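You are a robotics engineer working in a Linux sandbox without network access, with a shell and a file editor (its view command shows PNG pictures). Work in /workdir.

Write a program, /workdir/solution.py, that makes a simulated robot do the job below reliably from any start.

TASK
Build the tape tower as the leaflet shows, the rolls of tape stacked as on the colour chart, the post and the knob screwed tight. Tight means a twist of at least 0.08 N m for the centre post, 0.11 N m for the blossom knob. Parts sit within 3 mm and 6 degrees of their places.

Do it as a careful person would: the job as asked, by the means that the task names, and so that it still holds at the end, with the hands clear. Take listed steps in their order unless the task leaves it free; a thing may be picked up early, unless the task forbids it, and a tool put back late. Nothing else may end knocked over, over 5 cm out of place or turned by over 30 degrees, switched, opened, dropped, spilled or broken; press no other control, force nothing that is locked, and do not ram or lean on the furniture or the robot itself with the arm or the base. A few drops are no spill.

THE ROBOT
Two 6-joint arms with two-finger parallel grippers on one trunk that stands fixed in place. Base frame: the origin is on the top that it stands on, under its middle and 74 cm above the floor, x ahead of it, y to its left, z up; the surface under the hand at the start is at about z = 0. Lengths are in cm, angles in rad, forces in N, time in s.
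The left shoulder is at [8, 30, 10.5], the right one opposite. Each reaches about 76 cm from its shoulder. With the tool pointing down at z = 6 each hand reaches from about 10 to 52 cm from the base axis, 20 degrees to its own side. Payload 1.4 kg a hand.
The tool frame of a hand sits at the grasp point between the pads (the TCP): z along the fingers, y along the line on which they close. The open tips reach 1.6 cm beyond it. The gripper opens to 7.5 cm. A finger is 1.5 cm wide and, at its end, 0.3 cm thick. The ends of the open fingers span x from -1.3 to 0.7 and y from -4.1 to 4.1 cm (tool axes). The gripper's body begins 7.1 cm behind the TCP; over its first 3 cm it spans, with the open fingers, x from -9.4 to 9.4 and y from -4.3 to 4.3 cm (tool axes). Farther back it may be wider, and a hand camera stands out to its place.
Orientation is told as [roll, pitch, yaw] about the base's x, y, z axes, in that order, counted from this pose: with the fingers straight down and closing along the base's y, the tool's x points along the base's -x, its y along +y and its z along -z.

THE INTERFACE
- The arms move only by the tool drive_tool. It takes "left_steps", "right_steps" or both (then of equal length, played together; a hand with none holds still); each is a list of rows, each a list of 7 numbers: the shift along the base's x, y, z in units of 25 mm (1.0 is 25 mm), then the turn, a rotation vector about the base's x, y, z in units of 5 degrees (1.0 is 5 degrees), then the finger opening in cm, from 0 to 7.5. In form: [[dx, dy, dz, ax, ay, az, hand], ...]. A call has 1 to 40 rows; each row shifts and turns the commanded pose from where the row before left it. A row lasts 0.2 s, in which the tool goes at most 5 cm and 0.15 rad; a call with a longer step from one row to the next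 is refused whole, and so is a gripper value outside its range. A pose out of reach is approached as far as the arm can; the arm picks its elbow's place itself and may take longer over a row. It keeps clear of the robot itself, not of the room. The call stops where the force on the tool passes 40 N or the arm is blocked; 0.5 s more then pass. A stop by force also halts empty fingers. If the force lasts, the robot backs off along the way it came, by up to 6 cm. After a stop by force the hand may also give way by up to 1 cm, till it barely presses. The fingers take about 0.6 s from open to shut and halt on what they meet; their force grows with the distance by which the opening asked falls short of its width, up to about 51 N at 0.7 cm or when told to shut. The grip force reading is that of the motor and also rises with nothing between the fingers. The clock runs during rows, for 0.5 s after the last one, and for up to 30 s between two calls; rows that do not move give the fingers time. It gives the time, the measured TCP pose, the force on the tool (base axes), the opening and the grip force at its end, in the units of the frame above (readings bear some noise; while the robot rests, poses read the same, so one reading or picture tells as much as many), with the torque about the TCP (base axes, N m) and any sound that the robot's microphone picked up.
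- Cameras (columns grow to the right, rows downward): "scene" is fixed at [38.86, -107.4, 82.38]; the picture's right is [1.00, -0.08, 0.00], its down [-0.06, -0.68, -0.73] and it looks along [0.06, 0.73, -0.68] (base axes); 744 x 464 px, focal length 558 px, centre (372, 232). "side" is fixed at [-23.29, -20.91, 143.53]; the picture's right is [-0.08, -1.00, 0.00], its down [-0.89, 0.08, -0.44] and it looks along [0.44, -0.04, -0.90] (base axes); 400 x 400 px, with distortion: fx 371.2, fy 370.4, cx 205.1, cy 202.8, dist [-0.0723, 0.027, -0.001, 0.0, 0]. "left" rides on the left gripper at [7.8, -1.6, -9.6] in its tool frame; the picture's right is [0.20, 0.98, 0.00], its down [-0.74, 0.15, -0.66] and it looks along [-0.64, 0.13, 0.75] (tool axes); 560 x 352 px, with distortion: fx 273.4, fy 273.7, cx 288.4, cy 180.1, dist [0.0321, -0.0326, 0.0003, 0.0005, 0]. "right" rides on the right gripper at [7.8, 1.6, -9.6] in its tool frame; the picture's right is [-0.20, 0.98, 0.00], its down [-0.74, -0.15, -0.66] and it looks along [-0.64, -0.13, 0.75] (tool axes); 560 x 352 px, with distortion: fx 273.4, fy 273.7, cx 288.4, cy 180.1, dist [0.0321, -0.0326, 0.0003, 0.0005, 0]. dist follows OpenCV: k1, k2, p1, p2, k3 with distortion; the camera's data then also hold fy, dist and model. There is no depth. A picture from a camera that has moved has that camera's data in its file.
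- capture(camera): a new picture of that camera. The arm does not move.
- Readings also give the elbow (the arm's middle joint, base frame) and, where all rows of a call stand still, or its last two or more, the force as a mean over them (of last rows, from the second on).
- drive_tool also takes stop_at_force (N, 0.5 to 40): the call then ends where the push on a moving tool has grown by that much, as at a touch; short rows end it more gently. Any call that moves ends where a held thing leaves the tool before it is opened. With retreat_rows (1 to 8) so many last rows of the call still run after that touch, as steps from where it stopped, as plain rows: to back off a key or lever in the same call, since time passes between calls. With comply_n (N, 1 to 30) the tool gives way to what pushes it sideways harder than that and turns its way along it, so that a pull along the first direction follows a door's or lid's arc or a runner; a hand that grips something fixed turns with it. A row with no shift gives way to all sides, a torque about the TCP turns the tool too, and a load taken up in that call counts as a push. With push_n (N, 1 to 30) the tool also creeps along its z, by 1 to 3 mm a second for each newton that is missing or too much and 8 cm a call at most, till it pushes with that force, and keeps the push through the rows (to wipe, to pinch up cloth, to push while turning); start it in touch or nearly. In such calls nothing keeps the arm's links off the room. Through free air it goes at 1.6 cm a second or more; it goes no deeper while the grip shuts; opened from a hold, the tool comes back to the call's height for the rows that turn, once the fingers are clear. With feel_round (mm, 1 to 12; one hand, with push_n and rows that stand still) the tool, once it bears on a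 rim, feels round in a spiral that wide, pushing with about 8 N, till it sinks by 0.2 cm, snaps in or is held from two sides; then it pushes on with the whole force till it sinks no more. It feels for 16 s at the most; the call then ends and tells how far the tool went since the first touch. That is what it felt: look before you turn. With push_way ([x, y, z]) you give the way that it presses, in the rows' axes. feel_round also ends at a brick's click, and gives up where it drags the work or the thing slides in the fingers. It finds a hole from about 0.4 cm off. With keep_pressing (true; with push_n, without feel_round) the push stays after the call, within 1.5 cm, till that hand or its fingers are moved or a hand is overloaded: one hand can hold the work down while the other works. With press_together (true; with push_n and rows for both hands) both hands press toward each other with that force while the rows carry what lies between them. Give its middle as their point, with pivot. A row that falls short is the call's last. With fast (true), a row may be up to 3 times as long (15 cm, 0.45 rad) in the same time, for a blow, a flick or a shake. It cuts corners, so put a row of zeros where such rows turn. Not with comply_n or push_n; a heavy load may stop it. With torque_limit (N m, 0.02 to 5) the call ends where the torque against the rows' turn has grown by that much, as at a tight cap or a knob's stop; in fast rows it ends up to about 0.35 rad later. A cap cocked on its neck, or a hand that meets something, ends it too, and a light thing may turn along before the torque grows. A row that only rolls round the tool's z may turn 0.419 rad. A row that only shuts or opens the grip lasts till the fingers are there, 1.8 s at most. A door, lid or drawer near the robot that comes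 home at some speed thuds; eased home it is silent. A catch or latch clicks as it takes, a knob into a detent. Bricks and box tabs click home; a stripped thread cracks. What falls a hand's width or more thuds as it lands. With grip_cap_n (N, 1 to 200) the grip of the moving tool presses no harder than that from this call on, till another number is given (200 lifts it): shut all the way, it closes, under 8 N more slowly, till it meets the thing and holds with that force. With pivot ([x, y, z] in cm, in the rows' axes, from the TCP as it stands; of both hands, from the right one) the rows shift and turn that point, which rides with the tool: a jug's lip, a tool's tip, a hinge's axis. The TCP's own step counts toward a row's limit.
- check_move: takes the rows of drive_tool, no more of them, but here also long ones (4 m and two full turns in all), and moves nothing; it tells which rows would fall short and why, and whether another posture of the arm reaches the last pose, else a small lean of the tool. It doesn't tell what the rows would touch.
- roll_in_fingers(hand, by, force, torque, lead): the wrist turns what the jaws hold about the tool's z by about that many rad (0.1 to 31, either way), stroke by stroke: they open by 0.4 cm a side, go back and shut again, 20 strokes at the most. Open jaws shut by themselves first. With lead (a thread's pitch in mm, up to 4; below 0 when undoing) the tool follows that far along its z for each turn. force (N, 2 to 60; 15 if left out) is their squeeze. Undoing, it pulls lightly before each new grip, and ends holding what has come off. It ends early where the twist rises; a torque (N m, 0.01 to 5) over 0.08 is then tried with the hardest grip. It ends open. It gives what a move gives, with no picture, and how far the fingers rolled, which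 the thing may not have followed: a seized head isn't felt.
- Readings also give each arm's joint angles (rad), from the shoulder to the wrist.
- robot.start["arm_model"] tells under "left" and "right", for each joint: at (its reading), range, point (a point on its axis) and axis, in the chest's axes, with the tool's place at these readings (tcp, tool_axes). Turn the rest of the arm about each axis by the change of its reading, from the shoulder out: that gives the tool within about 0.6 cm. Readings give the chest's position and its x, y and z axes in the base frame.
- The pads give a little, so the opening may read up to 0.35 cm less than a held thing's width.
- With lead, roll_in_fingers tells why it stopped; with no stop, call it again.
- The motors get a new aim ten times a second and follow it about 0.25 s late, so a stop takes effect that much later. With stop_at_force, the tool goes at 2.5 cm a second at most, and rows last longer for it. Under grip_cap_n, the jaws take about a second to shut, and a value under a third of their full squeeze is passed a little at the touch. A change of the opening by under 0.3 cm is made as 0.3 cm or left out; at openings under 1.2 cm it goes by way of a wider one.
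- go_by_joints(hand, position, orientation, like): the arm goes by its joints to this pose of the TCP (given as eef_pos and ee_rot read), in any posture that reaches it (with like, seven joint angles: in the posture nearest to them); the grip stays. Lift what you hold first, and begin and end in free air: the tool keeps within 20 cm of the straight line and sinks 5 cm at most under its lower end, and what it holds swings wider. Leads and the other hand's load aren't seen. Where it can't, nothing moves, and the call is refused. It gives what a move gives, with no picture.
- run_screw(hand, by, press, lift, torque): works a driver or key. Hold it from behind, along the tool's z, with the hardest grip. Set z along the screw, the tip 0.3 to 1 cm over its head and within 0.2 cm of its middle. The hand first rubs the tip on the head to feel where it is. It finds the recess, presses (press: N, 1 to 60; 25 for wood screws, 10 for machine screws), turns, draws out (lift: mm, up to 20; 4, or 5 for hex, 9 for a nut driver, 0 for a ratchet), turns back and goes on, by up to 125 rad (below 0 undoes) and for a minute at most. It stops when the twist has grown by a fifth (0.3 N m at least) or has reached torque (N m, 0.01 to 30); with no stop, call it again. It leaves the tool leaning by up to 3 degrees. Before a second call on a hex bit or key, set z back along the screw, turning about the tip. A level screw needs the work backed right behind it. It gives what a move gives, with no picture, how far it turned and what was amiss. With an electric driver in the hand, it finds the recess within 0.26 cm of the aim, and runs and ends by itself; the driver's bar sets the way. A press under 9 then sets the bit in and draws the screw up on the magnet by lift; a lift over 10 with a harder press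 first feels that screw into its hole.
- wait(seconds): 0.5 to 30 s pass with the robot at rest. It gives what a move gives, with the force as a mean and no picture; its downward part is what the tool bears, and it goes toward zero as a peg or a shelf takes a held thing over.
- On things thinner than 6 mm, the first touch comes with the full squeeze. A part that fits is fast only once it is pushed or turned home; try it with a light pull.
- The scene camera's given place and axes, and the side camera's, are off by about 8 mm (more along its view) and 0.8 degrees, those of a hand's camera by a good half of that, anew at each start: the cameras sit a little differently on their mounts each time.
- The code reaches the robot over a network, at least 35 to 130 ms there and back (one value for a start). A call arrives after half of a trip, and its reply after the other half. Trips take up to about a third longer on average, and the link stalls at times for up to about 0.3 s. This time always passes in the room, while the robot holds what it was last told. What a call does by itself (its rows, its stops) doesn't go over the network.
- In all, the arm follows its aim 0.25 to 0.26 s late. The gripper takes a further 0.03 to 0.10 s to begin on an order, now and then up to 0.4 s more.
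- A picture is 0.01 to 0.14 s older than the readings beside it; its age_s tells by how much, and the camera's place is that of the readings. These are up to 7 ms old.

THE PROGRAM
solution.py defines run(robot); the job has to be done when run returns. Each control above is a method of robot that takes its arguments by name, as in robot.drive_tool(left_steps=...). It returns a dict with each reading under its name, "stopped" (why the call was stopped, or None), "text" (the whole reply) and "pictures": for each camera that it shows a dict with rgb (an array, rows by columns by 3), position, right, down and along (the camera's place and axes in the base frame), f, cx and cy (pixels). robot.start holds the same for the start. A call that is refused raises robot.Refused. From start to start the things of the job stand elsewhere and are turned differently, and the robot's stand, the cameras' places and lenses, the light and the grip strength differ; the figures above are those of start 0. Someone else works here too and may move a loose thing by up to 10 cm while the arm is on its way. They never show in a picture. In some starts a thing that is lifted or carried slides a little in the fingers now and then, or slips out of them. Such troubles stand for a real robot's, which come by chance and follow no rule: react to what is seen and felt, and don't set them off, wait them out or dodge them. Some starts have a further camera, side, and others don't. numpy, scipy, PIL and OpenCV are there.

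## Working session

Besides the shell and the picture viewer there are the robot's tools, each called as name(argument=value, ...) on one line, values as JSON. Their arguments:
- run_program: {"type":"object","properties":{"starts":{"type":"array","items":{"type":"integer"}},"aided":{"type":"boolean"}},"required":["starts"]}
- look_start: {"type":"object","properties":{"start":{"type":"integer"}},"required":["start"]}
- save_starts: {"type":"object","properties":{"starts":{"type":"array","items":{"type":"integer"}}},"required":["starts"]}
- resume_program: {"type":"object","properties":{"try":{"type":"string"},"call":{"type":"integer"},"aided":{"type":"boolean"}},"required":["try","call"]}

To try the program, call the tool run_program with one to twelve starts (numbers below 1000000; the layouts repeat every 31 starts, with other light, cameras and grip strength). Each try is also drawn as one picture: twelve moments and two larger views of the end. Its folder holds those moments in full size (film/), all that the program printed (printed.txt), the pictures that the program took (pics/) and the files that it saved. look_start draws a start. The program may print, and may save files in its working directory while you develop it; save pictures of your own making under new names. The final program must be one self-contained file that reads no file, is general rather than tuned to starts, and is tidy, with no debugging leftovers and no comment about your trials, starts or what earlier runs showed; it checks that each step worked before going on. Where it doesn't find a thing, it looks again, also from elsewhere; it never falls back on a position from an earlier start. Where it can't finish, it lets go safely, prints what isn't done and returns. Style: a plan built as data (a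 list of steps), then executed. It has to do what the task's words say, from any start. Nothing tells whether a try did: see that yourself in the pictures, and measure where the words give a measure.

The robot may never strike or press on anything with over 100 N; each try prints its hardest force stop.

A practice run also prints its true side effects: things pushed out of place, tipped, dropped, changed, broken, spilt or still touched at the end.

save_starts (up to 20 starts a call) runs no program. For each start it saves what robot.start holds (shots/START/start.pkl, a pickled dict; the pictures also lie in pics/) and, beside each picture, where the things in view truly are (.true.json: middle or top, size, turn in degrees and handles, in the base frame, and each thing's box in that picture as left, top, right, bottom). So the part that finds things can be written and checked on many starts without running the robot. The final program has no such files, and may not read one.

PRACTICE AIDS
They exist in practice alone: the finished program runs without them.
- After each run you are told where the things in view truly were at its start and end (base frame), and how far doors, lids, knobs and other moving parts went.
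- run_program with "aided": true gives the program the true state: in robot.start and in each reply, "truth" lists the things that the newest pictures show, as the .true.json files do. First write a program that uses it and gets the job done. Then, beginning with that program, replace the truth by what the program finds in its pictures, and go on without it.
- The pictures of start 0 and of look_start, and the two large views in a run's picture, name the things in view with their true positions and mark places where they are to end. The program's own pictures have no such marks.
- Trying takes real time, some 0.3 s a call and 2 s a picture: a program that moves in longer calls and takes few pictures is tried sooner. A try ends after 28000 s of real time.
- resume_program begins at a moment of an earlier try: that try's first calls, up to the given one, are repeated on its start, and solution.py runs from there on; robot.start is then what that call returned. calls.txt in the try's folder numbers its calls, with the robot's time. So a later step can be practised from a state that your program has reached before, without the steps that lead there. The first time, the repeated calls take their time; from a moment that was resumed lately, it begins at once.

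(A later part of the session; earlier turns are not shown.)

```bash
cd /workdir && cat src/p7_plan.py src/p9_job.py
```

```text
# ---------------------------------------------------------- choosing a grip

# How a kind of part is gripped: at which height, how far beyond the TCP, its width
# there, with what force, and how far the fingers may lean when it is set in place.
Grip = namedtuple("Grip", "height depth width force lean")
GRIPS = {
    "post": Grip(5.2, 0.0, 1.9, 22, 26 * DEG),
    "spindle": Grip(5.3, 0.0, 2.6, 22, 31 * DEG),
    "roll": Grip(1.1, 0.9, 4.0, 14, 36 * DEG),
    "plate": Grip(1.4, 0.9, 2.9, 28, 36 * DEG),
    "knob": Grip(1.2, 0.9, 3.25, 22, 21 * DEG),
}
SCREWS = ("post", "knob")
WIDE, LOOSE = 2.6, 1.1  # by how much the fingers open beyond a part to take it, and to let it go
HOVER = 7.5
LEAST_GAP = 0.25

# Where a part is to be set down: its pose there, and the heights above that at
# which it may bump into something on the way, the highest first.
Goal = namedtuple("Goal", "pose ledges")
# How it gets there: its pose with the yaw chosen, and from how high it is let go.
Placing = namedtuple("Placing", "pose drop")


# Where shut fingers can hook a part to draw it nearer: how far beyond its middle, and how high.
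HOOKS = {"roll": (-ROLL_BORE, ROLL_HEIGHT), "plate": (HUB_RADIUS, HUB_TOP), "knob": (1.4, KNOB_HEIGHT)}


def hook_pose(part, axes):
    """The tool with the underside of its shut fingers on a part's edge."""
    beyond, height = HOOKS[part.kind]
    outward = heading(bearing(axes[:, 2]))
    under = np.cross(axes[:, 2], np.cross(outward, UP))
    return Pose(part.pose.at + beyond * outward + height * UP - 0.45 * axes[:, 2] - 0.35 * under, axes)


def grip_pose(part, yaw, tilt):
    grip, axes = GRIPS[part.kind], tool_axes(yaw, tilt)
    return Pose(part.pose.place(UP * grip.height) - grip.depth * axes[:, 2], axes)


def facing(tool):
    """The yaw and the tilt of a tool whose fingers close along a level line."""
    yaw = bearing(tool.axes[:, 1]) - 90 * DEG
    return yaw, math.atan2(tool.axes[:, 2] @ heading(yaw), -tool.axes[2, 2])


def backed(tool, rise):
    """The tool raised, and drawn back the more, the more it leans."""
    return tool.shifted(rise * (UP - tool.axes[:, 2] * [1, 1, 0]))


def cheapest(candidates, surcharge):
    """The best of some (cost, choice) pairs, and its cost; the surcharge is only worked out where it can matter."""
    best, least = None, np.inf
    for cost, choice in sorted(candidates, key=lambda candidate: candidate[0]):
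        if cost >= least:
            break
        cost += surcharge(choice)
        if cost < least:
            best, least = choice, cost
    return best, least


def gap_cost(gap, wanted):
    return np.inf if gap < LEAST_GAP else 2 * max(0.0, 1 - gap / wanted) ** 2


def shunning(part, tool):
    """What it costs to come at a part in much the same way as has failed before."""
    return 3 * sum(length(tool.to(failed)[1]) < 22 * DEG for failed in part.failures)


class Planner:
    """Chooses how to hold a part so that it can be both taken and set down."""

    def __init__(self, bench):
        self.bench, self.linkage = bench, bench.eye.arm.linkage

    def strain(self, tool):
        """How awkward a pose of the tool is; infinite if it is out of reach."""
        angles = self.linkage.solve(tool)
        if angles is None:
            return np.inf
        spare = np.minimum(angles - self.linkage.limits[:, 0], self.linkage.limits[:, 1] - angles).min()
        return (0.25 * angles[5] ** 2 + 0.3 * angles[4] ** 2 + ((facing(tool)[1] - 10 * DEG) / (30 * DEG)) ** 2 / 2
                + max(0, 1 - angles[2] / (35 * DEG)) ** 2 + max(0, 1 - spare / (12 * DEG)) ** 2)

    def crowding(self, part, tool):
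        """What it costs to bring the open fingers down round a part; infinite if they would hit something."""
        space = self.bench.space(part, opening=GRIPS[part.kind].width + WIDE)
        way = [backed(tool, rise) for rise in (0, 1.2, 2.5, 5, HOVER)]
        return gap_cost(space.gap(way[:1]), LEAST_GAP) + gap_cost(space.gap(way, floor=False), 1.4)

    def grasp(self, part, goal):
        """The tool's pose for taking a part, to a goal if one is given; None if there is none."""
        radial, placings = bearing(part.pose.at - self.linkage.foot), {}

        def surcharge(tool):
            cost, hold = self.crowding(part, tool), tool.inverse() @ part.pose
            if goal is None or cost == np.inf:
                return cost
            key = tuple((hold.axes if part.kind == "plate" else hold.axes[:, 2]).round(2).ravel())
            if key not in placings:
                placings[key] = self.placing(part, hold, goal)[1]
            return cost + placings[key]

        tools = [grip_pose(part, radial + spin * DEG, tilt * DEG) for spin in range(-120, 121, 15) for tilt in range(-35, 46, 5)]
        return cheapest([(self.strain(tool) + shunning(part, tool), tool) for tool in tools], surcharge)[0]

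    def placing(self, part, hold, goal, slack=0.0):
        """How to set a held part down, and what that costs."""
        grip, tool = GRIPS[part.kind], hold.inverse()
        yaw, tilt = facing(tool)
        if goal.ledges and abs(tilt) > grip.lean + slack:
            return None, np.inf
        space = self.bench.space(part, opening=grip.width + LOOSE)
        top = max(goal.ledges, default=0.0) + 3
        drops = np.arange(0, top - 2.9, 0.5) if part.kind == "roll" else [0.0]
        if part.kind == "plate" and goal.ledges:
            yaws = goal.pose.yaw + np.arange(3) * 120 * DEG
        else:
            yaws = bearing(goal.pose.at - self.linkage.foot) - yaw + np.arange(-120, 121, 15) * DEG

        def surcharge(placing):
            way = [placing.pose.shifted(UP * rise) @ tool for rise in np.linspace(placing.drop, top, 6)]
            if part.kind in SCREWS and goal.ledges:
                way += [placing.pose.turned(-UP * spin * DEG) @ tool for spin in (30, 60, 90)]
            return gap_cost(space.gap(way), 0.8) + self.strain(way[5]) / 2

        poses = [upright(goal.pose.at, yaw) for yaw in yaws]
        return cheapest([(strain / 2 + 0.6 * drop, Placing(pose, drop))
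                         for pose in poses for strain in [self.strain(pose @ tool)] for drop in drops], surcharge)

    def arc(self, seat):
        """Poses of the tool, 8 degrees apart, for the longest clockwise stroke on a screw."""
        part = Part(seat.kind, self.bench.tower.place(seat))
        space = self.bench.space(seat, opening=GRIPS[seat.kind].width + 1.6)
        radial, arcs = bearing(part.pose.at - self.linkage.foot), []
        for tilt in np.arange(0, 26, 5) * DEG:
            tools = [grip_pose(part, radial + spin * DEG, tilt) for spin in range(104, -105, -8)]
            free = [self.strain(tool) < np.inf and space.gap([tool], floor=False) > 0.9 for tool in tools]
            arcs += [[tool for tool, _ in run] for ok, run in itertools.groupby(zip(tools, free), lambda pair: pair[1]) if ok]
        return min(arcs, key=lambda arc: 2 * np.mean([self.strain(tool) for tool in arc]) - len(arc), default=[])

    def haul(self, part):
        """The tool's axes for hooking a part, and the shift that draws it nearer; None if it can't be done."""
        space, outward = self.bench.space(part, opening=0.0), bearing(part.pose.at - self.linkage.foot)
        distance = max(apart(part.pose.at, self.linkage.foot) - 59, 5)

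        def surcharge(haul):
            tool, shift = hook_pose(part, haul[0]), haul[1]
            way = [backed(tool, rise) for rise in (3, 6)] + [tool.shifted(shift * share) for share in np.linspace(0, 1, 6)]
            swept = np.array([part_balls(part.kind, part.pose.shifted(shift * share)) for share in np.linspace(0.2, 1, 8)])
            return (gap_cost(space.gap(way, floor=False), 1.4) + gap_cost(space.gap(way), 0.5)
                    + min(3, gap_cost(column_gaps(swept, space.columns).min(), 1.5)))

        hauls = [(tool_axes(outward + swerve * DEG, tilt * DEG, roll * DEG), -distance * heading(outward + swerve * DEG))
                 for swerve in range(-45, 46, 15) for tilt in range(30, 71, 5) for roll in (-90, 90)]
        return cheapest([(self.strain(tool) + shunning(part, tool), haul) for haul in hauls * (part.kind in HOOKS)
                         for tool in [hook_pose(part, haul[0])]], surcharge)[0]

    def free_spot(self, part, hold):
        """A placing on a free patch of the table, from where the part is easy to take."""
        bench, radius = self.bench, KINDS[part.kind].radius
        spots = bench.cells[bench.on_table(bench.cells)]
        columns = [column for column in bench.columns() if column[3] < 15]
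        room = np.minimum.reduce([np.min([np.linalg.norm(spots[:, :2] - c[:2], axis=1) - c[2] for c in columns], 0)]
                                 + [board_distances(spots, board) for board in bench.boards]) - radius
        costs = (np.maximum(1 - room / 6, 0) ** 2 * 6 + ((np.linalg.norm(spots - self.linkage.foot, axis=1) - 40) / 14) ** 2
                 + np.linalg.norm(spots - part.pose.at, axis=1) / 50)
        spot, _ = cheapest(zip(costs[room > 1.2], spots[room > 1.2]),
                           lambda spot: 0 if self.placing(part, hold, Goal(Pose(spot), ()))[0] else np.inf)
        return None if spot is None else self.placing(part, hold, Goal(Pose(spot), ()))[0]


# ----------------------------------------------------------------- the job

Step = namedtuple("Step", "name action seat")
ATTEMPTS = 6


def make_plan():
    """The steps of the leaflet, in its order."""
    post, knob = Seat("post", None, BASE_TOP), Seat("knob", None, BASE_TOP + SHOULDER + HUB_TOP)
    plan = [Step("set the centre post on the base", Builder.install, post),
            Step("screw the centre post tight", Builder.tighten, post)]
    plan += [Step(f"set a spindle on the {stack} peg", Builder.install, Seat("spindle", peg, BASE_TOP))
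             for stack, (peg, _) in CHART.items()]
    plan += [Step(f"stack the {colour} roll at the {stack}", Builder.install,
                  Seat("roll", peg, BASE_TOP + level * ROLL_HEIGHT, colour))
             for stack, (peg, colours) in CHART.items() for level, colour in enumerate(colours)]
    return plan + [Step("put the top plate on", Builder.install, Seat("plate", None, BASE_TOP + SHOULDER)),
                   Step("set the blossom knob on the post", Builder.install, knob),
                   Step("screw the blossom knob tight", Builder.tighten, knob),
                   Step("take the hand clear", Builder.withdraw, None)]


def carry_out(builder, step):
    """Do a step, if need be in several attempts; tells whether it is done."""
    for attempt in range(ATTEMPTS):
        try:
            if attempt:
                builder.recover()
            step.action(builder, step.seat)
            return True
        except (Trouble, builder.arm.robot.Refused) as trouble:
            print(f"Trouble while trying to {step.name}: {trouble}")
            note("TROUBLE", trouble)  #DBG
    return False


def run(robot):
    plan = make_plan()
    builder = Builder(robot, working_sides(robot.start)[0])
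    builder.tour()
    builder.survey()
    while plan and carry_out(builder, plan[0]):
        note("DONE", plan[0].name)  #DBG
        plan.pop(0)
    for step in plan:
        print("Not done:", step.name)
    return builder  #DBG
```

```bash
cd /workdir && cat src/p8_build.py
```

```text
# ---------------------------------------------------------------- building

# The heights at which the foot of a part may land on something on its way home.
LEDGES = {
    "post": (STUD_TOP,),
    "spindle": (PEG_TOP,),
    "roll": (BASE_TOP + PIN_TOP, BASE_TOP + SHOULDER),
    "plate": (BASE_TOP + ROD_TOP, BASE_TOP + PIN_TOP),
    "knob": (BASE_TOP + ROD_TOP,),
}
# How far above home a part may come to rest and still be in: screws wait on their threads.
STANDS_PROUD = {"post": 0.75, "spindle": 0.7, "roll": 0.6, "plate": 0.4, "knob": 0.65}
# The twist to screw to, and the grip for that.
TWISTS = {"post": (0.125, 28), "knob": (0.2, 30)}


class Builder(Scout):
    """Takes the parts, sets them in place and screws them tight."""

    SEARCH = [(0, 0), (0, 0), (0.14, 0), (-0.14, 0), (0, 0.14), (0, -0.14), (0.27, 0), (-0.27, 0)]

    def __init__(self, robot, side):
        super().__init__(robot, side)
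        self.planner = Planner(self.bench)
        self.load, self.hold = None, None

    # Steps of the plan.

    def install(self, seat):
        """Bring a part to its seat, by way of a new grip where that is needed."""
        for _ in range(14):
            if seat in self.bench.tower.filled:
                return
            if self.load is None:
                self.fetch(seat)
                continue
            placing, _ = self.planner.placing(self.load, self.hold, self.goal(seat), slack=4 * DEG)
            if placing:
                self.insert(seat, placing)
            else:
                self.set_aside()
        raise Trouble("the part doesn't get there")

    def tighten(self, seat):
        """Turn a screw, stroke by stroke, till its twist is well over what is asked."""
        arm, tower, grip = self.arm, self.bench.tower, GRIPS[seat.kind]
        wanted, force = TWISTS[seat.kind]
        twists = []
        for stroke in range(24):
            arc = self.planner.arc(seat)
            if len(arc) < 6:
                raise Trouble("no room to turn the screw")
            arc = [tower.pose.inverse() @ tool for tool in arc]
            self.swing_back([tower.pose @ tool for tool in arc], grip.width + 1.6)
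            before = tower.pose
            self.sight()
            arc = [before.shifted(tower.pose.at - before.at) @ tool for tool in arc]
            arm.settle(arc[0], 0.12)
            if abs(arm.grip(0, grip_cap_n=force) - grip.width) > 0.5:
                raise Trouble("the screw is not between the fingers")
            tight = 0
            for first in range(1, len(arc), 3):
                arm.drive([arm.order(tool) for tool in arc[first:first + 3]])
                twists.append(arm.read("torque")[2])
                tight = tight + 1 if twists[-1] - np.clip(np.median(twists), 0.03, 0.08) > wanted else 0
                if tight == 2:
                    break
            note("twists", stroke, np.array(twists[-9:]))  #DBG
            arm.grip(grip.width + 1.6)
            if tight == 2:
                self.rise(3)
                return self.sight()
        raise Trouble("the screw doesn't come tight")

    def withdraw(self, _seat=None):
        """Take the hand clear of the tower."""
        self.rise(3)
        outward = bearing(self.bench.tower.pose.at - self.foot)
        space = self.bench.space(floor=ROD_TOP)
        poses = [Pose(self.foot + 20 * heading(outward + swing * DEG) + 20 * UP, tool_axes(outward + swing * DEG, 10 * DEG))
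                 for swing in (0, -20, 20, -40, 40)]
        self.go(max(poses, key=lambda pose: min(space.gap([pose]), 5)), self.bench.space())

    # Taking a part.

    def goal(self, seat):
        return Goal(self.bench.tower.place(seat), [height - seat.height for height in LEDGES[seat.kind]])

    def find(self, seat):
        bench = self.bench
        for spread in (12, 12, 16, 16, 22, 22, 30, 30, 45, 45, 45, 45):
            if bench.part_for(seat) is None:
                self.peer(bench.unseen(bench.tower.pose.at if bench.last_loss is None else bench.last_loss, spread))
        if bench.part_for(seat) is None:
            bench.unsee(bench.tower.pose.at, 100)
            raise Trouble("the part is nowhere to be seen")
        return bench.part_for(seat)

    def fetch(self, seat):
        """Take the part for a seat, or else do what brings that nearer."""
        part = self.find(seat)
        tool = self.planner.grasp(part, self.goal(seat)) or self.planner.grasp(part, None)
        if tool is None:
            return self.haul(part)
        note("fetch", seat.colour or seat.kind, part.pose.at, "r %.0f" % apart(part.pose.at, self.foot), np.array(facing(tool)) / DEG)  #DBG
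        high = self.hover(part, tool, GRIPS[part.kind].width + WIDE, HOVER)
        tool = grip_pose(part, *facing(tool))
        if high and self.bench.part_for(seat) is part and self.planner.crowding(part, tool) < np.inf:
            self.take(part, tool, high)

    def hover(self, part, tool, opening, rise):
        """Look at a part from above a pose; gives the picture if the part is still about there."""
        expected, space = part.pose, self.bench.space(opening=opening)
        self.arm.opening = opening
        self.go(backed(tool, rise), space)
        view = self.eye.look()
        self.bench.update(view)
        note("hover", part.view is view, part.pose.at - expected.at)  #DBG
        if part.view is not view:
            part.failures.append(tool)
        return view if part.view is view and apart(part.pose.at, expected.at) < 2 else None

    def take(self, part, tool, high):
        arm, grip, looks = self.arm, GRIPS[part.kind], KINDS[part.kind]
        part.failures.append(tool)
        if not arm.can_glide(tool):
            return
        arm.glide(backed(tool, 2.5))
        low = self.eye.look()
        outline, posts = outline_of(part.kind, part.tone), self.bench.columns(part)
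        found = fit([high, low], part.pose, outline, freedom(1, 0.1, yaw=0.2 if looks.period else 0), posts)
        check = fit([low], found.pose, outline, freedom(0.5), posts, (3, 2))
        note("near", found.pose.at - part.pose.at, "%.2f %d" % found[1:], check.pose.at - found.pose.at, "%.2f %d" % check[1:])  #DBG
        if check.share < 0.45 or apart(found.pose.at, part.pose.at) > 1.0:
            return arm.glide(backed(tool, HOVER))
        pose = check.pose
        tool = tool.shifted(pose.at - part.pose.at)
        arm.glide(backed(tool, 0.4), 1.2)
        arm.settle(tool, 0.2)
        width = arm.grip(0, grip_cap_n=grip.force)
        if abs(width - grip.width) > 0.45:
            arm.grip(grip.width + WIDE)
            arm.glide(backed(tool, HOVER))
            raise Trouble("the fingers closed to %.1f cm" % width)
        hold = arm.pose.inverse() @ pose
        self.load, self.hold = part, hold.shifted([0, -hold.place(UP * grip.height)[1], 0])
        note("hold", hold.place(UP * grip.height))  #DBG
        self.bench.parts.remove(part)
        part.failures.clear()
        arm.glide(backed(arm.pose, 2.8), 1.4)

    def haul(self, part):
        """Draw a part nearer with the tips of the shut fingers."""
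        haul = self.planner.haul(part)
        if haul is None:
            raise Trouble("the part can't be reached")
        axes, shift = haul
        note("haul", part.kind, part.pose.at, shift, axes[:, 2])  #DBG
        if self.hover(part, hook_pose(part, axes), 0.0, 6):
            tool = hook_pose(part, axes)
            self.arm.glide(backed(tool, 1.0))
            self.arm.settle(tool.shifted(0.2 * UP), 0.3)
            self.arm.nudge(tool.shifted(-0.4 * UP))
            self.arm.drive(straight(self.arm.aim, self.arm.aim.shifted(shift), 0.6))
            self.arm.glide(backed(self.arm.pose, 5))
            part.pose, part.weight = part.pose.shifted(shift), 0.0
            self.bench.update(self.eye.look())

    # Setting it down.

    def carry(self, pose):
        """Take the load through free air till it is at a pose."""
        load = part_balls(self.load.kind, self.hold)
        self.go(pose @ self.hold.inverse(), self.bench.space(opening=GRIPS[self.load.kind].width, load=load))

    def sight(self, ledge=None, tower=True):
        """See where the tower is and how the load sits; ledge is a height on which the load rests."""
        view = self.eye.look()
        tool, posts = self.eye.tool(view), []
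        if self.load:
            pose = tool @ self.hold
            posts = part_columns(self.load.kind, pose)
        if tower:
            before = self.bench.tower.pose  #DBG
            if not self.bench.tower.track(view, posts):
                raise Trouble("the tower doesn't show")
            note("tower", self.bench.tower.pose.at - before.at, "%.1f" % ((self.bench.tower.pose.yaw - before.yaw) / DEG), "z %.2f" % self.bench.tower.pose.at[2], "%.2f %d" % self.bench.tower.last)  #DBG
        if self.load:
            outline, yaw = outline_of(self.load.kind, self.load.tone), 0.1 * bool(KINDS[self.load.kind].period)
            if ledge is not None:
                pose = Pose([*pose.at[:2], self.bench.tower.pose.at[2] + ledge], pose.axes)
            found = fit([view], pose, outline, freedom(0.3, 0.03 * (ledge is None), 0.03, yaw), (), (10, 6, 4, 2.5, 2))
            if found.share < 0.5:
                loose = fit([view], pose, outline, freedom(1, 1, 0.2, 2 * yaw), (), (24, 16, 10, 6, 4, 2.5, 2))
                found = max(found, loose, key=lambda each: each.share)
            note("inhand", *(lambda d: (d[0], d[1] / DEG))((tool @ self.hold).to(found.pose)), "%.2f %d" % found[1:])  #DBG
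            if found.share > 0.3:
                self.hold = tool.inverse() @ found.pose
        return view

    def lower(self, target, ledges, depth):
        """Lower the load onto a pose, till it bears on something or is at a depth; tells how high it is then."""
        arm, pressed = self.arm, 0.0
        height = lambda: (arm.pose @ self.hold).at[2] - target.at[2]
        while height() > depth + 0.1:
            before = height()
            near = min(abs(before - ledge - 0.2) for ledge in (*ledges, 0.0)) < 0.9
            step = 0.3 if near else 0.7
            arm.nudge(target.shifted(UP * (before - step)) @ self.hold.inverse())
            sunk = before - height()
            pressed = max(0.0, pressed + step - sunk) if sunk < 0.12 else 0.0
            note("low", (arm.pose @ self.hold).at - target.at, "%.2f" % pressed)  #DBG
            if pressed > (1.1 if near else 2.2):
                arm.drive([arm.aim.shifted(UP * (pressed - 0.4))])
                break
        return height()

    def insert(self, seat, placing):
        arm, tower, kind = self.arm, self.bench.tower, seat.kind
        ledges = self.goal(seat).ledges
        local = tower.pose.inverse() @ placing.pose
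        self.carry(placing.pose.shifted(UP * (ledges[0] + 3)))
        self.sight()
        if apart(tower.place(seat).at, placing.pose.at) > 1.5:
            return
        sideways = heading(facing(arm.pose)[0] + 90 * DEG)
        for ahead, aside in self.SEARCH:
            arm.glide((tower.pose @ local).shifted(UP * (ledges[0] + 0.9)) @ self.hold.inverse(), 1.2)
            self.sight()
            target = (tower.pose @ local).shifted(ahead * np.cross(sideways, UP) + aside * sideways)
            rest = self.lower(target, ledges, placing.drop + 0.1 if kind == "roll" else -0.4)
            note("REST", seat.colour or kind, "%.2f" % rest)  #DBG
            if rest < placing.drop + STANDS_PROUD[kind]:
                break
            self.sight(ledge=seat.height + min(ledges, key=lambda ledge: abs(ledge - rest)))
            arm.glide(arm.pose.shifted(UP * (ledges[0] + 0.9 - rest)), 1.2)
        else:
            arm.glide(arm.pose.shifted(2 * UP))
            raise Trouble("the part doesn't go on")
        part, hold, self.load = self.load, self.hold, None
        tower.filled.append(seat)
        if kind in SCREWS:
            axis = (arm.pose @ hold).at
            arm.drive([arm.order(arm.pose.turned(-UP * spin * DEG, axis).shifted(-0.6 * UP)) for spin in range(8, 89, 8)])
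        arm.grip(GRIPS[kind].width + LOOSE)
        self.rise(ledges[0] + 3 - rest)
        self.confirm(seat, part)

    def confirm(self, seat, part):
        """See that a part that has been let go sits at its seat."""
        view = self.sight()
        home = self.bench.tower.place(seat)
        posts = self.bench.tower.columns(seat)
        if seat.kind == "knob":
            home = upright(home.at, knob_yaw(view, home.at))
        found = fit([view], home, outline_of(seat.kind, part.tone), freedom(0.02, 0.5, 0.01, 0.1 * (seat.kind == "knob")), posts, (8, 5, 2.5, 2))
        note("CONFIRM", seat.colour or seat.kind, found.pose.at - home.at, "%.1f" % (found.pose.lean / DEG), "%.2f %d" % found[1:])  #DBG

    def set_aside(self):
        """Set the load down on a free patch of the table."""
        arm, part = self.arm, self.load
        placing = self.planner.free_spot(part, self.hold)
        if placing is None:
            raise Trouble("no free place on the table")
        note("aside", placing.pose.at)  #DBG
        self.carry(placing.pose.shifted(3 * UP))
        self.bench.load_columns = part_columns(part.kind, arm.pose @ self.hold)
        self.bench.update(self.sight(tower=False))
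        self.bench.load_columns = []
        if column_gaps(part_balls(part.kind, placing.pose)[None], self.bench.columns()).min() < 0.6:
            return
        arm.glide(placing.pose.shifted(1.2 * UP) @ self.hold.inverse(), 1.2)
        self.lower(placing.pose, (), -0.8)
        pose = arm.pose @ self.hold
        part.pose, part.weight, self.load = upright(pose.at * [1, 1, 0], pose.yaw), 0.0, None
        self.bench.parts.append(part)
        arm.grip(GRIPS[part.kind].width + WIDE)
        arm.glide(backed(arm.pose, 5))

    # Small moves.

    def rise(self, height):
        self.arm.glide(self.arm.pose.shifted(UP * height), 1.5)

    def swing_back(self, arc, opening):
        """Bring the open fingers round a screw, at the start of a stroke."""
        arm = self.arm
        nearest = int(np.argmin([length(arm.pose.to(tool)[1]) for tool in arc]))
        arm.opening = opening
        if apart(arm.pose.at, arc[nearest].at) > 1.0:
            self.go(arc[nearest].shifted(4.5 * UP), self.bench.space(opening=opening))
            self.sight()
        arm.glide(arc[nearest], 1.5)
        if nearest:
            arm.follow([arm.order(tool) for tool in arc[nearest - 1::-1]])

    def recover(self):
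        """After trouble: see whether the load is still there, and get the hand into free air."""
        arm = self.arm
        if self.load and abs(arm.read("width") - GRIPS[self.load.kind].width) > 0.6:
            self.load = None
            self.bench.unsee(arm.pose.at, 25)
        if self.load is None:
            arm.grip(min(arm.read("width") + 1.2, OPEN))
        if arm.pose.at[2] < 13:
            near_tower = apart(arm.pose.at, self.bench.tower.pose.at) < BASE_RADIUS
            arm.glide(arm.pose.shifted(UP * (14.5 - arm.pose.at[2])) if near_tower else backed(arm.pose, 4))
```

```bash
cd /workdir && cat src/p2_vision.py
```

```text
# ------------------------------------------------------------------ vision

# A picture is split into three layers, all of which count from the table's own
# colour: brightness, warmth (red over blue) and pinkness (both over green).
BRIGHT, WARM, PINK = np.eye(3)
TIP = np.array([0.55, 0.1, 1.35])  # the fingertip's corner that faces the camera
Edges = namedtuple("Edges", "points along outward colour")
Fit = namedtuple("Fit", "pose share count")


def finger_pieces(opening):
    """Convex pieces, in tool axes, that cover both fingers and their rail."""
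    half = opening / 2
    sections = [(1.55, -0.7, 0.3), (-1.4, -2.8, 0.75), (-4.7, -5.2, 2.7), (-7.0, -8.0, 2.7)]
    corners = [[(x, half + y, z) for x in (0.6, back) for y in (0, thick)] for z, back, thick in sections]
    pieces = [np.array(a + b) * [1, side, 1] for a, b in zip(corners, corners[1:]) for side in (-1, 1)]
    rail = itertools.product((0.6, -9.0), (-half - 2.6, half + 2.6), (-6.3, -8.5))
    return pieces + [np.array(list(rail))]


class View:
    """A picture, and the pose that its camera is taken to have had."""

    def __init__(self, picture):
        self.rgb = cv2.GaussianBlur(picture["rgb"].astype(np.float32), (0, 0), 0.6)
        self.focal = np.array([picture["f"], picture.get("fy", picture["f"])])
        self.centre = np.array([picture["cx"], picture["cy"]]) - 0.5
        self.dist = np.array(picture.get("dist", np.zeros(5)), float)
        axes = squared(np.stack([picture["right"], picture["down"], picture["along"]], 1))
        self.given = self.pose = Pose(picture["position"], axes)
        self.angles = None
        self.opening = 0.0
        self.layers = None

    def develop(self, table, blind=()):
        """Work out the layers; blind lists convex bodies (camera axes) to leave out."""
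        r, g, b = np.moveaxis(self.rgb / np.float32(table), 2, 0)
        self.layers = np.stack([(r + g + b) / 3, r - b, (r + b) / 2 - g], 2)
        mask = np.zeros(r.shape, np.uint8)
        for body in blind:
            cv2.fillConvexPoly(mask, cv2.convexHull(self.project(body, Pose()).round().astype(np.int32)), 1)
        self.layers[cv2.dilate(mask, np.ones((5, 5), np.uint8)) > 0] = np.nan

    def project(self, points, pose=None):
        pose = pose or self.pose
        local = (points - pose.at) @ pose.axes
        depth = np.maximum(local[..., 2], 1e-3)
        x, y = local[..., 0] / depth, local[..., 1] / depth
        k1, k2, p1, p2 = self.dist[:4]
        rr = np.minimum(x * x + y * y, 2.0)
        gain = 1 + rr * (k1 + k2 * rr)
        bent = [x * gain + 2 * p1 * x * y + p2 * (rr + 2 * x * x),
                y * gain + 2 * p2 * x * y + p1 * (rr + 2 * y * y)]
        return np.clip(np.stack(bent, -1) * self.focal + self.centre, -5000, 5000)

    def sample(self, pixels, image=None):
        """Values at these pixels; NaN outside the picture and behind the fingers."""
        image = self.layers if image is None else image
        flat = pixels.reshape(-1, 2).astype(np.float32)
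        grid = np.pad(flat, ((0, 512 - len(flat) % 512), (0, 0))).reshape(-1, 512, 2)
        values = cv2.remap(image, grid, None, cv2.INTER_LINEAR,
                           borderMode=cv2.BORDER_CONSTANT, borderValue=[np.nan] * 4)
        return values.reshape(-1, *image.shape[2:])[:len(flat)].reshape(pixels.shape[:-1] + image.shape[2:])

    def tones(self, points):
        """The layers at places in the room, made independent of how much light falls there."""
        values = self.sample(self.project(points))
        level = np.maximum(values[..., :1], 0) + 0.1
        return np.concatenate([np.log(level), values[..., 1:] / level], -1)

    def grain(self, points):
        """How many cm of the table one pixel covers at these places, at worst."""
        rays = points - self.pose.at
        distance = np.linalg.norm(rays, axis=-1)
        return distance ** 2 / np.maximum(-rays[..., 2], 1e-3) / self.focal[0]

    def sees(self, points):
        return np.isfinite(self.sample(self.project(np.asarray(points, float)))[..., 0])

    def bare(self, points):
        """The share of these places that has the table's colour."""
        bright, warm, pink = self.tones(points).T
        alike = (np.abs(warm) < 0.12) & (np.abs(pink) < 0.04) & (bright > -0.8)
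        return alike.sum() / max(np.isfinite(bright).sum(), len(points) / 3)


# Outlines. Each gives the edges of a part, in its own axes, as seen from a place.
# The colour of an edge is the mix of layers that is higher on its inner side.

def rim(eye, radius, height, colour, half=0, at=(0, 0, 0), count=32):
    """A level circle; half = 1 keeps the side near the eye, -1 the far side."""
    outward, toward = circle(count), (eye - at) * [1, 1, 0]
    if half:
        outward = outward[half * (outward @ toward - radius) > 0.12 * length(toward)]
    return Edges(at + outward * radius + UP * height, np.cross(UP, outward), outward,
                 np.tile(colour, (len(outward), 1)))


def flanks(eye, radius, low, high, colour, at=(0, 0, 0), count=10):
    """The two straight sides of an upright cylinder."""
    spread = math.acos(min(1, radius / max(apart(eye, at), 1e-6)))
    outward = np.repeat([heading(bearing(eye - at) + s * spread) for s in (-1, 1)], count, 0)
    heights = np.tile(np.linspace(low, high, count), 2)
    return Edges(at + outward * radius + UP * heights[:, None], np.tile(UP, (2 * count, 1)), outward,
                 np.tile(colour, (2 * count, 1)))


def border(points, colour):
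    """A closed level line that runs anticlockwise."""
    along = np.roll(points, -1, 0) - np.roll(points, 1, 0)
    along /= np.linalg.norm(along, axis=1, keepdims=True)
    return Edges(points, along, np.cross(along, UP), np.tile(colour, (len(points), 1)))


def joined(*edges):
    return Edges(*map(np.concatenate, zip(*edges)))


def peg_place(index):
    """Place of a peg on the base, or of a hole in the plate; the first lies along x."""
    return PEG_CIRCLE * heading(index * 120 * DEG)


def ring_outline(eye):
    return rim(eye, ROLL_BORE - 0.04, ROLL_HEIGHT, -0.6 * BRIGHT, count=40)


def roll_outline(eye, tone):
    colour = tone * [0.25, 1, 1] / max(length(tone * [0.25, 1, 1]), 1e-6)
    return joined(ring_outline(eye), rim(eye, ROLL_RADIUS, ROLL_HEIGHT, colour, -1),
                  rim(eye, ROLL_RADIUS, 0.03, colour, 1), flanks(eye, ROLL_RADIUS, 0.4, 1.1, colour, count=3))


def spindle_outline(eye):
    return joined(flanks(eye, SPINDLE_RADIUS, 0.4, 6.0, WARM, count=14), rim(eye, SPINDLE_RADIUS, 0.1, WARM, 1),
                  rim(eye, 1.05, SHOULDER, WARM, -1, count=20))


def post_outline(eye):
    return joined(flanks(eye, POST_RADIUS, 0.4, 6.3, WARM, count=14), rim(eye, POST_RADIUS, 0.07, WARM, 1),
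                  rim(eye, POST_RADIUS, SHOULDER - 0.07, WARM, -1, count=20))


def peg_outline(eye, at=(0, 0, 0)):
    return joined(rim(eye, PEG_RADIUS, PEG_TOP - 0.03, WARM, -1, at, 20),
                  rim(eye, PEG_RADIUS, BASE_TOP + 0.08, WARM, 1, at, 20),
                  flanks(eye, PEG_RADIUS, BASE_TOP + 0.3, PEG_TOP - 0.3, WARM, at, 4))


def disc_outline(eye):
    return joined(rim(eye, BASE_RADIUS - 0.03, BASE_TOP - 0.06, 0.15 * BRIGHT - WARM, -1, count=72),
                  rim(eye, BASE_RADIUS, 0.2, 0.15 * BRIGHT - WARM, 1, count=36))


def base_outline(eye):
    return joined(disc_outline(eye), *(peg_outline(eye, peg_place(k)) for k in range(3)))


def plate_outline(eye):
    corners = [[peg_place(k) + PLATE_CORNER * heading((k * 120 + a) * DEG) for a in range(-60, 61, 20)]
               for k in range(3)]
    line = np.concatenate([np.r_[corners[k], np.linspace(corners[k][-1], corners[(k + 1) % 3][0], 12)[1:-1]]
                           for k in range(3)])
    edge = border(line, 1.5 * PINK)
    edge.points[:, 2] = np.where(((eye - line) * edge.outward).sum(1) > 0, 0.02, PLATE_THICKNESS - 0.02)
    holes = [rim(eye, 0.4, PLATE_THICKNESS, -0.6 * BRIGHT, 0, peg_place(k), 12) for k in range(3)]
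    return joined(edge, *holes, rim(eye, 0.29, HUB_TOP, -0.6 * BRIGHT, count=12))


def knob_outline(eye):
    petal = [(-32, 1.07), (-27, 1.3), (-20, 1.52), (-10, 1.66), (0, 1.58), (10, 1.66), (20, 1.52), (27, 1.3), (32, 1.07)]
    line = np.array([r * heading((72 * k + a) * DEG) + UP * KNOB_HEIGHT for k in range(5) for a, r in petal])
    return joined(rim(eye, 0.33, KNOB_HEIGHT, 1.5 * PINK, count=20), border(line, 0.6 * BRIGHT - 0.6 * WARM))


def hidden(eye, points, posts):
    """Which points lie behind one of these upright cylinders (x, y, radius, foot, top)."""
    covered = np.zeros(len(points), bool)
    rays = eye - points
    for x, y, radius, foot, top in posts:
        offset = points[:, :2] - (x, y)
        a, b = (rays[:, :2] ** 2).sum(1) + 1e-9, (offset * rays[:, :2]).sum(1)
        reach = b * b - a * ((offset ** 2).sum(1) - (radius + 0.15) ** 2)
        root = np.sqrt(np.maximum(reach, 0))
        enter, leave = np.maximum((-b - root) / a, 0.01), np.minimum((-b + root) / a, 1)
        ends = np.sort([points[:, 2] + rays[:, 2] * enter, points[:, 2] + rays[:, 2] * leave], 0)
        covered |= (reach > 0) & (leave > enter) & (ends[0] < top + 0.1) & (ends[1] > foot)
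    return covered


def trace(view, pose, outline, reach, posts):
    """Seek an outline's edges within reach pixels of where a pose puts them."""
    edges = outline(pose.inverse().place(view.pose.at))
    points = pose.place(edges.points)
    pixels = view.project(points)
    along = view.project(pose.place(edges.points + 0.01 * edges.along)) - pixels
    along /= np.linalg.norm(along, axis=1, keepdims=True) + 1e-12
    normal = along[:, ::-1] * [1, -1]
    normal *= np.sign(((view.project(pose.place(edges.points + 0.01 * edges.outward)) - pixels) * normal)
                      .sum(1, keepdims=True))
    steps = np.arange(-reach - 1, reach + 1.01, 0.5)
    line = pixels[:, None] + steps[:, None] * normal[:, None]
    values = sum(view.sample(line + side * along[:, None]) for side in (-0.8, 0, 0.8)) / 3
    seen = np.isfinite(values[:, np.abs(steps) <= 2, 0]).all(1) & ~hidden(view.pose.at, points, posts)
    level = np.fmax(np.fmax.reduce(values[..., 0], 1), 0.3)
    profile = (values * edges.colour[:, None]).sum(2) / level[:, None]
    fall = np.nan_to_num(profile[:, :-2] - profile[:, 2:])
    steps, rows = steps[1:-1], np.arange(len(points))
    best = np.argmax((fall * np.exp(-0.4 * (steps / reach) ** 2))[:, 1:-1], 1) + 1
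    before, peak, after = (fall[rows, best + k] for k in (-1, 0, 1))
    between = np.clip(0.5 * (before - after) / np.minimum(before - 2 * peak + after, -1e-6), -1, 1)
    found = pixels + (steps[best] + 0.5 * between)[:, None] * normal
    keep = seen & (peak > 0.028) & (peak >= np.maximum(before, after))
    return edges.points[keep], found[keep], normal[keep], int(seen.sum())


def fit(views, pose, outline, spread, posts=(), reaches=(6, 4, 2.5, 2), start=None):
    """Fit an outline to the edges in some views.

    spread tells how far the pose may be off: three shifts and three turns.
    The answer holds the share of the visible outline that lies on an edge.
    """
    spread = np.maximum(spread, 1e-5)
    prior, pose = pose, start or pose
    misses, seen = np.zeros(0), 0
    for reach in reaches:
        traces = [(view, *trace(view, pose, outline, reach, posts)) for view in views]
        seen = sum(t[4] for t in traces)
        for scale in (reach / 2, reach / 4, reach / 4):
            slopes, misses = [], []
            for view, points, found, normal, _ in traces:
                placed = pose.place(points)
                pixels = view.project(placed)
                slope = np.stack([((view.project(placed + 1e-3 * axis) - pixels) * normal).sum(1) / 1e-3
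                                  for axis in np.eye(3)], 1)
                slopes.append(np.c_[slope, np.cross(placed - pose.at, slope)])
                misses.append(((found - pixels) * normal).sum(1))
            slopes, misses = np.concatenate(slopes), np.concatenate(misses)
            weights = 1 / (1 + (misses / scale) ** 2) ** 2
            step = np.linalg.solve(slopes.T @ (slopes * weights[:, None]) + np.diag(spread ** -2.0),
                                   slopes.T @ (weights * misses) + np.concatenate(pose.to(prior)) / spread ** 2)
            pose = pose.turned(step[3:]).shifted(step[:3])
    count = int((np.abs(misses) < 0.9).sum())
    return Fit(pose, count / max(seen, 1), count)


def freedom(level=0.0, height=0.0, lean=0.0, yaw=0.0):
    return np.array([level, level, height, lean, lean, yaw])


# Finding parts. Every place on the table is scored by how much it looks like a part.

def table_grid(view, step, height, coarsest):
    """A level grid round the camera's footprint, and which of its points show well."""
    x, y = np.meshgrid(np.arange(-16, 96, step), np.arange(-100, 100, step), indexing="ij")
    points = np.stack([x, y, np.full(x.shape, height)], -1)
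    rough = points[::8, ::8]
    shown = view.sees(rough) & (view.grain(rough) < coarsest)
    if not shown.any():
        return points[:8, :8], np.zeros((8, 8), bool)
    rows, columns = (np.flatnonzero(shown.any(axis)) * 8 for axis in (1, 0))
    points = points[max(rows[0] - 16, 0):rows[-1] + 16, max(columns[0] - 16, 0):columns[-1] + 16]
    return points, view.grain(points) < coarsest


def peaks(score, least, width):
    highest = cv2.dilate(score, np.ones((width, width), np.uint8))
    found = sorted(zip(*np.nonzero((score >= highest) & (score > least))), key=lambda k: -score[k])
    return found[:40]


def ring_places(view):
    """Places where a bright card core rings a darker hole."""
    step = 0.14
    points, good = table_grid(view, step, ROLL_HEIGHT, 0.6)
    bright = np.ascontiguousarray(view.tones(points)[..., 0], np.float32)
    dy, dx = (np.nan_to_num(cv2.Sobel(bright, cv2.CV_32F, *order)) / (8 * step) for order in ((1, 0), (0, 1)))
    score = np.zeros(bright.shape, np.float32)
    for x, y, _ in circle(16):
        rise = np.clip((dx * x + dy * y - 0.7 * np.abs(dx * y - dy * x)) / 0.7, 0, 1).astype(np.float32)
        moves = (np.float32([[1, 0, -r * y / step], [0, 1, -r * x / step]]) for r in (1.2, 1.35, 1.5, 1.65))
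        score += np.maximum.reduce([cv2.warpAffine(rise, move, rise.shape[::-1]) for move in moves]) / 16
    return [points[k] * [1, 1, 0] for k in peaks(cv2.GaussianBlur(score, (0, 0), 1) * good, 0.42, 19)]


def contrast_places(view, pairs, gate, step=0.3, least=0.45):
    """Places where pairs of points differ in colour as a part's would.

    Points are (toward the camera, sideways, up). A pair is (inner, outer, colour);
    gate, if given, is (height, colour), which must be above 1 at the part's middle.
    """
    points, good = table_grid(view, step, 0.0, 0.6)
    if gate:
        good &= np.nan_to_num(view.tones(points + UP * gate[0]) @ gate[1]) > 1
    places = points[good]
    toward = (view.pose.at - places) * [1, 1, 0]
    toward /= np.linalg.norm(toward, axis=1, keepdims=True) + 1e-9
    frames = np.stack([toward, np.cross(UP, toward), np.tile(UP, (len(places), 1))], 1)
    score = np.zeros(good.shape, np.float32)
    for inner, outer, colour in pairs:
        difference = view.tones(places + inner @ frames) - view.tones(places + outer @ frames)
        score[good] += np.clip(np.nan_to_num(difference @ colour), -0.5, 1) / len(pairs)
    return [points[k] for k in peaks(cv2.GaussianBlur(score, (0, 0), 0.7), least, int(2.4 / step) | 1)]


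def column_pairs(radius, colour):
    pairs = [((0, side * (radius - 0.35), z), (0, side * (radius + 0.45), z))
             for side in (-1, 1) for z in (0.7, 2.0, 3.3, 4.6, 5.9)]
    pairs += [((radius, y, 0.7), (radius + 0.7, y, 0)) for y in (-0.4, 0, 0.4)]
    pairs += [((radius, y, 5.7), (-radius - 0.5, 1.6 * y, 7.2)) for y in (-0.5, 0.5)]
    return [(np.array(a), np.array(b), colour) for a, b in pairs]


def disc_pairs(inner, outer, colour, count=12):
    """Pairs between two level circles, each given as (radius, height)."""
    return [(way * inner[0] + UP * inner[1], way * outer[0] + UP * outer[1], colour) for way in circle(count)]


def best_yaw(view, at, radius, height, colour, count=3):
    """The yaw at which so many marks on a circle show the most of a colour."""
    ring = circle(30 * count)
    tones = np.stack([view.tones(at + ring * radius * share + UP * height) @ colour for share in (0.94, 1, 1.06)])
    tones = np.where(np.isfinite(tones), tones, np.nanmedian(np.r_[tones.ravel(), 0]))
    folded = tones.sum(0).reshape(count, 30).sum(0)
    return bearing(ring[np.argmax(sum(np.roll(folded, k) * (6 - abs(k)) for k in range(-5, 6)))])


def knob_yaw(view, at):
    return wrapped(best_yaw(view, at, 1.2, KNOB_HEIGHT, WARM - BRIGHT, 5) + 36 * DEG, 72 * DEG)


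def first_guesses(view, kind):
    """Rough poses of all that looks like a part of this kind."""
    if kind == "roll":
        return [upright(at) for at in ring_places(view)]
    if kind == "spindle":
        return [upright(at) for at in contrast_places(view, column_pairs(SPINDLE_RADIUS, WARM / 0.2), (3.3, WARM / 0.08))]
    if kind == "post":
        return [upright(at) for at in contrast_places(view, column_pairs(POST_RADIUS, WARM / 0.5), (3.3, WARM / 0.35), 0.25)]
    if kind == "knob":
        pairs = (disc_pairs((0.1, KNOB_HEIGHT), (0.85, KNOB_HEIGHT), PINK / 0.15 - BRIGHT)
                 + disc_pairs((0.9, KNOB_HEIGHT), (2.5, 1.0), BRIGHT / 0.5 - WARM / 0.25))
        return [upright(at, knob_yaw(view, at))
                for at in contrast_places(view, pairs, (KNOB_HEIGHT, PINK / 0.05), 0.15, 0.6)]
    if kind == "plate":
        pairs = disc_pairs((3.2, PLATE_THICKNESS), (7.3, 0.3), PINK / 0.15, 18)
        return [upright(at, best_yaw(view, at, 5.5, PLATE_THICKNESS, PINK))
                for at in contrast_places(view, pairs, (PLATE_THICKNESS, PINK / 0.08))]
    pairs = disc_pairs((BASE_RADIUS - 0.7, BASE_TOP), (BASE_RADIUS + 1.3, 1.0), BRIGHT / 1.5 - WARM / 0.16, 24)
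    return [upright(at, best_yaw(view, at, PEG_CIRCLE, BASE_TOP + 0.7, WARM))
            for at in contrast_places(view, pairs, None, 0.6, 0.35)]


def tape_tone(view, pose):
    """The colour of a roll's tape, as layers counted from the table round it."""
    top = pose.place(circle(36) * 1.86 + UP * ROLL_HEIGHT)
    round_it = np.concatenate([circle(24) * radius for radius in (3.4, 4.2)]) + pose.at * [1, 1, 0]
    tape, table = (view.sample(view.project(points), view.rgb)[view.sees(points)] for points in (top, round_it))
    if len(tape) < 8 or len(table) < 8:
        return None
    r, g, b = np.log((np.median(tape, 0) + 12) / (np.median(table, 0) + 12))
    return np.array([(r + g + b) / 3, r - b, (r + b) / 2 - g])


def tape_mismatch(tone, colour):
    """How unlike a tape this tone is; blur and the camera may make it paler or deeper."""
    tone, tape = tone * [1, 1, 1.5], np.array(TAPES[colour]) * [1, 1, 1.5]
    return length(tone - tape * np.clip(tone @ tape / (tape @ tape), 0.6, 1.25))


# What is known of each kind of part. columns are upright cylinders (x, y, radius, foot, top)
# that make up its shape; at its skin points it shows a warmth and a pinkness within limits;
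# after a turn by period it looks the same.
Kind = namedtuple("Kind", "count radius columns outline period skin warmth pinkness")
SHAFT = np.linspace(0.8, 5.8, 12)[:, None] * UP
KINDS = {
    "base": Kind(1, BASE_RADIUS, [(0, 0, BASE_RADIUS, 0, BASE_TOP), (0, 0, 0.3, 0, STUD_TOP)]
                 + [(*peg_place(k)[:2], PEG_RADIUS, 0, PEG_TOP) for k in range(3)],
                 base_outline, 120 * DEG, circle(24) * 7.3 + UP * BASE_TOP, (-0.4, -0.07), (-0.03, 0.09)),
    "plate": Kind(1, 6.0, [(0, 0, 4.1, 0, PLATE_THICKNESS), (0, 0, HUB_RADIUS, 0, HUB_TOP)]
                  + [(*peg_place(k)[:2] * out, 4.1 - 2.4 * out, 0, PLATE_THICKNESS) for k in range(3) for out in (0.6, 1)],
                  plate_outline, 120 * DEG, circle(18) * 2.7 + UP * PLATE_THICKNESS, (-0.25, 0.25), (0.09, 0.35)),
    "post": Kind(1, POST_RADIUS, [(0, 0, POST_RADIUS, 0, SHOULDER), (0, 0, 0.3, SHOULDER, ROD_TOP)],
                 post_outline, None, SHAFT, (0.52, 1.1), (-0.22, -0.03)),
    "spindle": Kind(3, SPINDLE_RADIUS, [(0, 0, SPINDLE_RADIUS, 0, SHOULDER), (0, 0, 0.35, SHOULDER, PIN_TOP)],
                    spindle_outline, None, SHAFT, (0.12, 0.6), (-0.11, 0.02)),
    "knob": Kind(1, KNOB_RADIUS, [(0, 0, KNOB_RADIUS, 0, KNOB_HEIGHT)],
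                 knob_outline, 72 * DEG, circle(12) * 0.8 + UP * KNOB_HEIGHT, (-0.35, -0.04), (-0.02, 0.12)),
    "roll": Kind(12, ROLL_RADIUS, [(0, 0, ROLL_RADIUS, 0, ROLL_HEIGHT)],
                 ring_outline, None, circle(24) * 1.8 + UP * ROLL_HEIGHT, (-2, 2), (-2, 2)),
}
Sighting = namedtuple("Sighting", "pose weight tone")


def outline_of(kind, tone=None):
    return KINDS[kind].outline if tone is None else functools.partial(roll_outline, tone=tone)


def sighting(view, kind, guess, posts=()):
    """A part fitted near a guess; None unless it looks like one that lies on the table."""
    looks, tone = KINDS[kind], None
    if view.bare(guess.at + np.concatenate([circle(24) * (looks.radius + out) for out in (1.4, 2.2)])) < 0.25:
        return None
    reach = float(np.clip(0.9 / view.grain(guess.at), 6, 12))
    found = fit([view], guess, looks.outline, freedom(1, yaw=0.3 if looks.period else 0), posts, (reach, 5, 2.5, 2))
    if kind == "roll":
        tone = tape_tone(view, found.pose)
        if tone is None:
            return None
        found = fit([view], found.pose, outline_of(kind, tone), freedom(0.5), posts, (2.5, 2))
    skin = view.tones(found.pose.place(looks.skin))
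    skin = skin[np.isfinite(skin[:, 0])]
    if found.share < (0.42 if kind == "base" else 0.5) or found.count < 20 or len(skin) < 4:
        return None
    _, warmth, pinkness = np.median(skin, 0)
    if not (looks.warmth[0] < warmth < looks.warmth[1] and looks.pinkness[0] < pinkness < looks.pinkness[1]):
        return None
    return Sighting(found.pose, found.count * found.share / view.grain(found.pose.at) ** 2, tone)


# The leaflet and the chart lean back behind the parts. Each is known by marks:
# places on it and next to it, with weights for paper, print, warmth and pinkness.
Board = namedtuple("Board", "pose width height lean marks")


def on_board(lean, side, up):
    return np.array([up * math.sin(lean), side, up * math.cos(lean)])


def leaflet_board():
    lean, marks = 30 * DEG, []
    for side in np.linspace(-20.3, 20.3, 9):
        marks += [(on_board(lean, side, 0.8), (1, 0, 0, 0)), (np.array([-1.6, side, 0]), (-1, 0, 0, 0))]
        marks += [(on_board(lean, side, up), (0, 1, 0, 0)) for up in (5, 12)]
    for sense, up in itertools.product((-1, 1), (1.5, 4, 7)):
        marks += [(on_board(lean, sense * side, up), (sign, sign, 0, 0)) for side, sign in ((20.3, 0.7), (22.4, -0.7))]
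    return Board(None, 42.0, 30.0, lean, marks)


def chart_board():
    lean, marks = 20 * DEG, []
    for peg, colours in CHART.values():
        for up, colour in zip((5.3, 8.4, 11.5), colours):
            hue = np.array(TAPES[colour][1:])
            weights = (-1, 0, *(hue / length(hue) / 0.6 * (length(hue) > 0.3)))
            marks += [(on_board(lean, 7.4 * (1 - peg) + across, up + along), weights)
                      for across, along in ((-2.7, -0.9), (2.7, -0.9), (0, 1.1))]
    marks += [(on_board(lean, side, up), (1, 0, 0, 0)) for side in (-11.4, 11.4) for up in (2.3, 5.3, 8.4)]
    marks += [(on_board(lean, side, up), (sign, 0, 0, 0))
              for side in (-8, -3.7, 3.7, 8) for up, sign in ((0.6, -1), (1.8, 1), (3.1, 1))]
    return Board(None, 24.0, 19.3, lean, marks)


def paper_layers(view):
    """Where a picture shows paper, and printed paper; then its warmth and pinkness."""
    level = np.maximum(view.layers[..., 0], 0) + 0.1
    warm, pink = view.layers[..., 1] / level, view.layers[..., 2] / level
    paper = np.clip((-warm - 0.02) / 0.06, 0, 1) * (level > 0.7) * (np.abs(pink) < 0.08) * (warm > -0.35)
    square = np.ones((5, 5), np.uint8)
    ink = cv2.morphologyEx(np.nan_to_num(np.log(level)), cv2.MORPH_BLACKHAT, square) > 0.12
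    ink &= cv2.dilate(np.isnan(level).astype(np.uint8), square) == 0
    printed = np.clip(cv2.GaussianBlur(np.float32(ink), (0, 0), 9) / 0.04, 0, 1)
    return np.stack([paper, printed * paper, warm, pink], 2).astype(np.float32)


def find_board(views, board, frame):
    """The board with its pose, sought behind the origin of a frame; None if it doesn't show."""
    points, weights = map(np.array, zip(*board.marks))
    images = [paper_layers(view) for view in views]
    poses = np.array(list(itertools.product(np.arange(12, 40, 1.5), np.arange(-54, 55, 2.5), np.arange(-32, 33, 8) * DEG)))
    changes = np.array(list(itertools.product((-1, 0, 1), (-1.5, 0, 1.5), (-4 * DEG, 0, 4 * DEG))))
    for step in (1.0, 0.7, 0.4, 0.2, 0.0):
        cos, sin = np.cos(poses[:, 2:]), np.sin(poses[:, 2:])
        places = frame.place(np.stack([poses[:, :1] + cos * points[:, 0] - sin * points[:, 1],
                                       poses[:, 1:2] + sin * points[:, 0] + cos * points[:, 1],
                                       0 * cos + points[:, 2]], -1))
        values = np.array([np.clip((view.sample(view.project(places), image) * weights).sum(-1), -1, 1)
                           for view, image in zip(views, images)])
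        scores = (np.nansum(values, 0) / (np.isfinite(values).sum(0) + 0.5)).mean(1)
        best = poses[np.argsort(-scores)[:12]]
        poses = (best[:, None] + step * changes).reshape(-1, 3)
    back, left, yaw = best[0]
    return board._replace(pose=frame @ upright([back, left, 0], yaw)) if scores.max() > 0.22 else None


def fingertips(views):
    """Pixels of the two open fingertips, which stay put while the background changes."""
    grey = np.percentile([view.rgb.mean(2) for view in views], 70, axis=0).astype(np.float32)
    rows, columns = grey.shape
    fine = cv2.resize(grey, None, fx=4, fy=4, interpolation=cv2.INTER_CUBIC)
    dark = fine < (np.percentile(grey[rows // 2:], 20) + np.median(grey[rows // 4:rows // 2])) / 2
    _, labels = cv2.connectedComponents(dark.astype(np.uint8))
    y, x = np.nonzero(np.isin(labels, labels[-8][dark[-8]]))
    tips = []
    for side in (x < 2 * columns + 40, x >= 2 * columns + 40):
        top = y[side].min()
        tips.append((x[side & (y <= top + 6)].mean(), top - 0.5))
    return (np.array(tips) + 0.5) / 4 - 0.5
```

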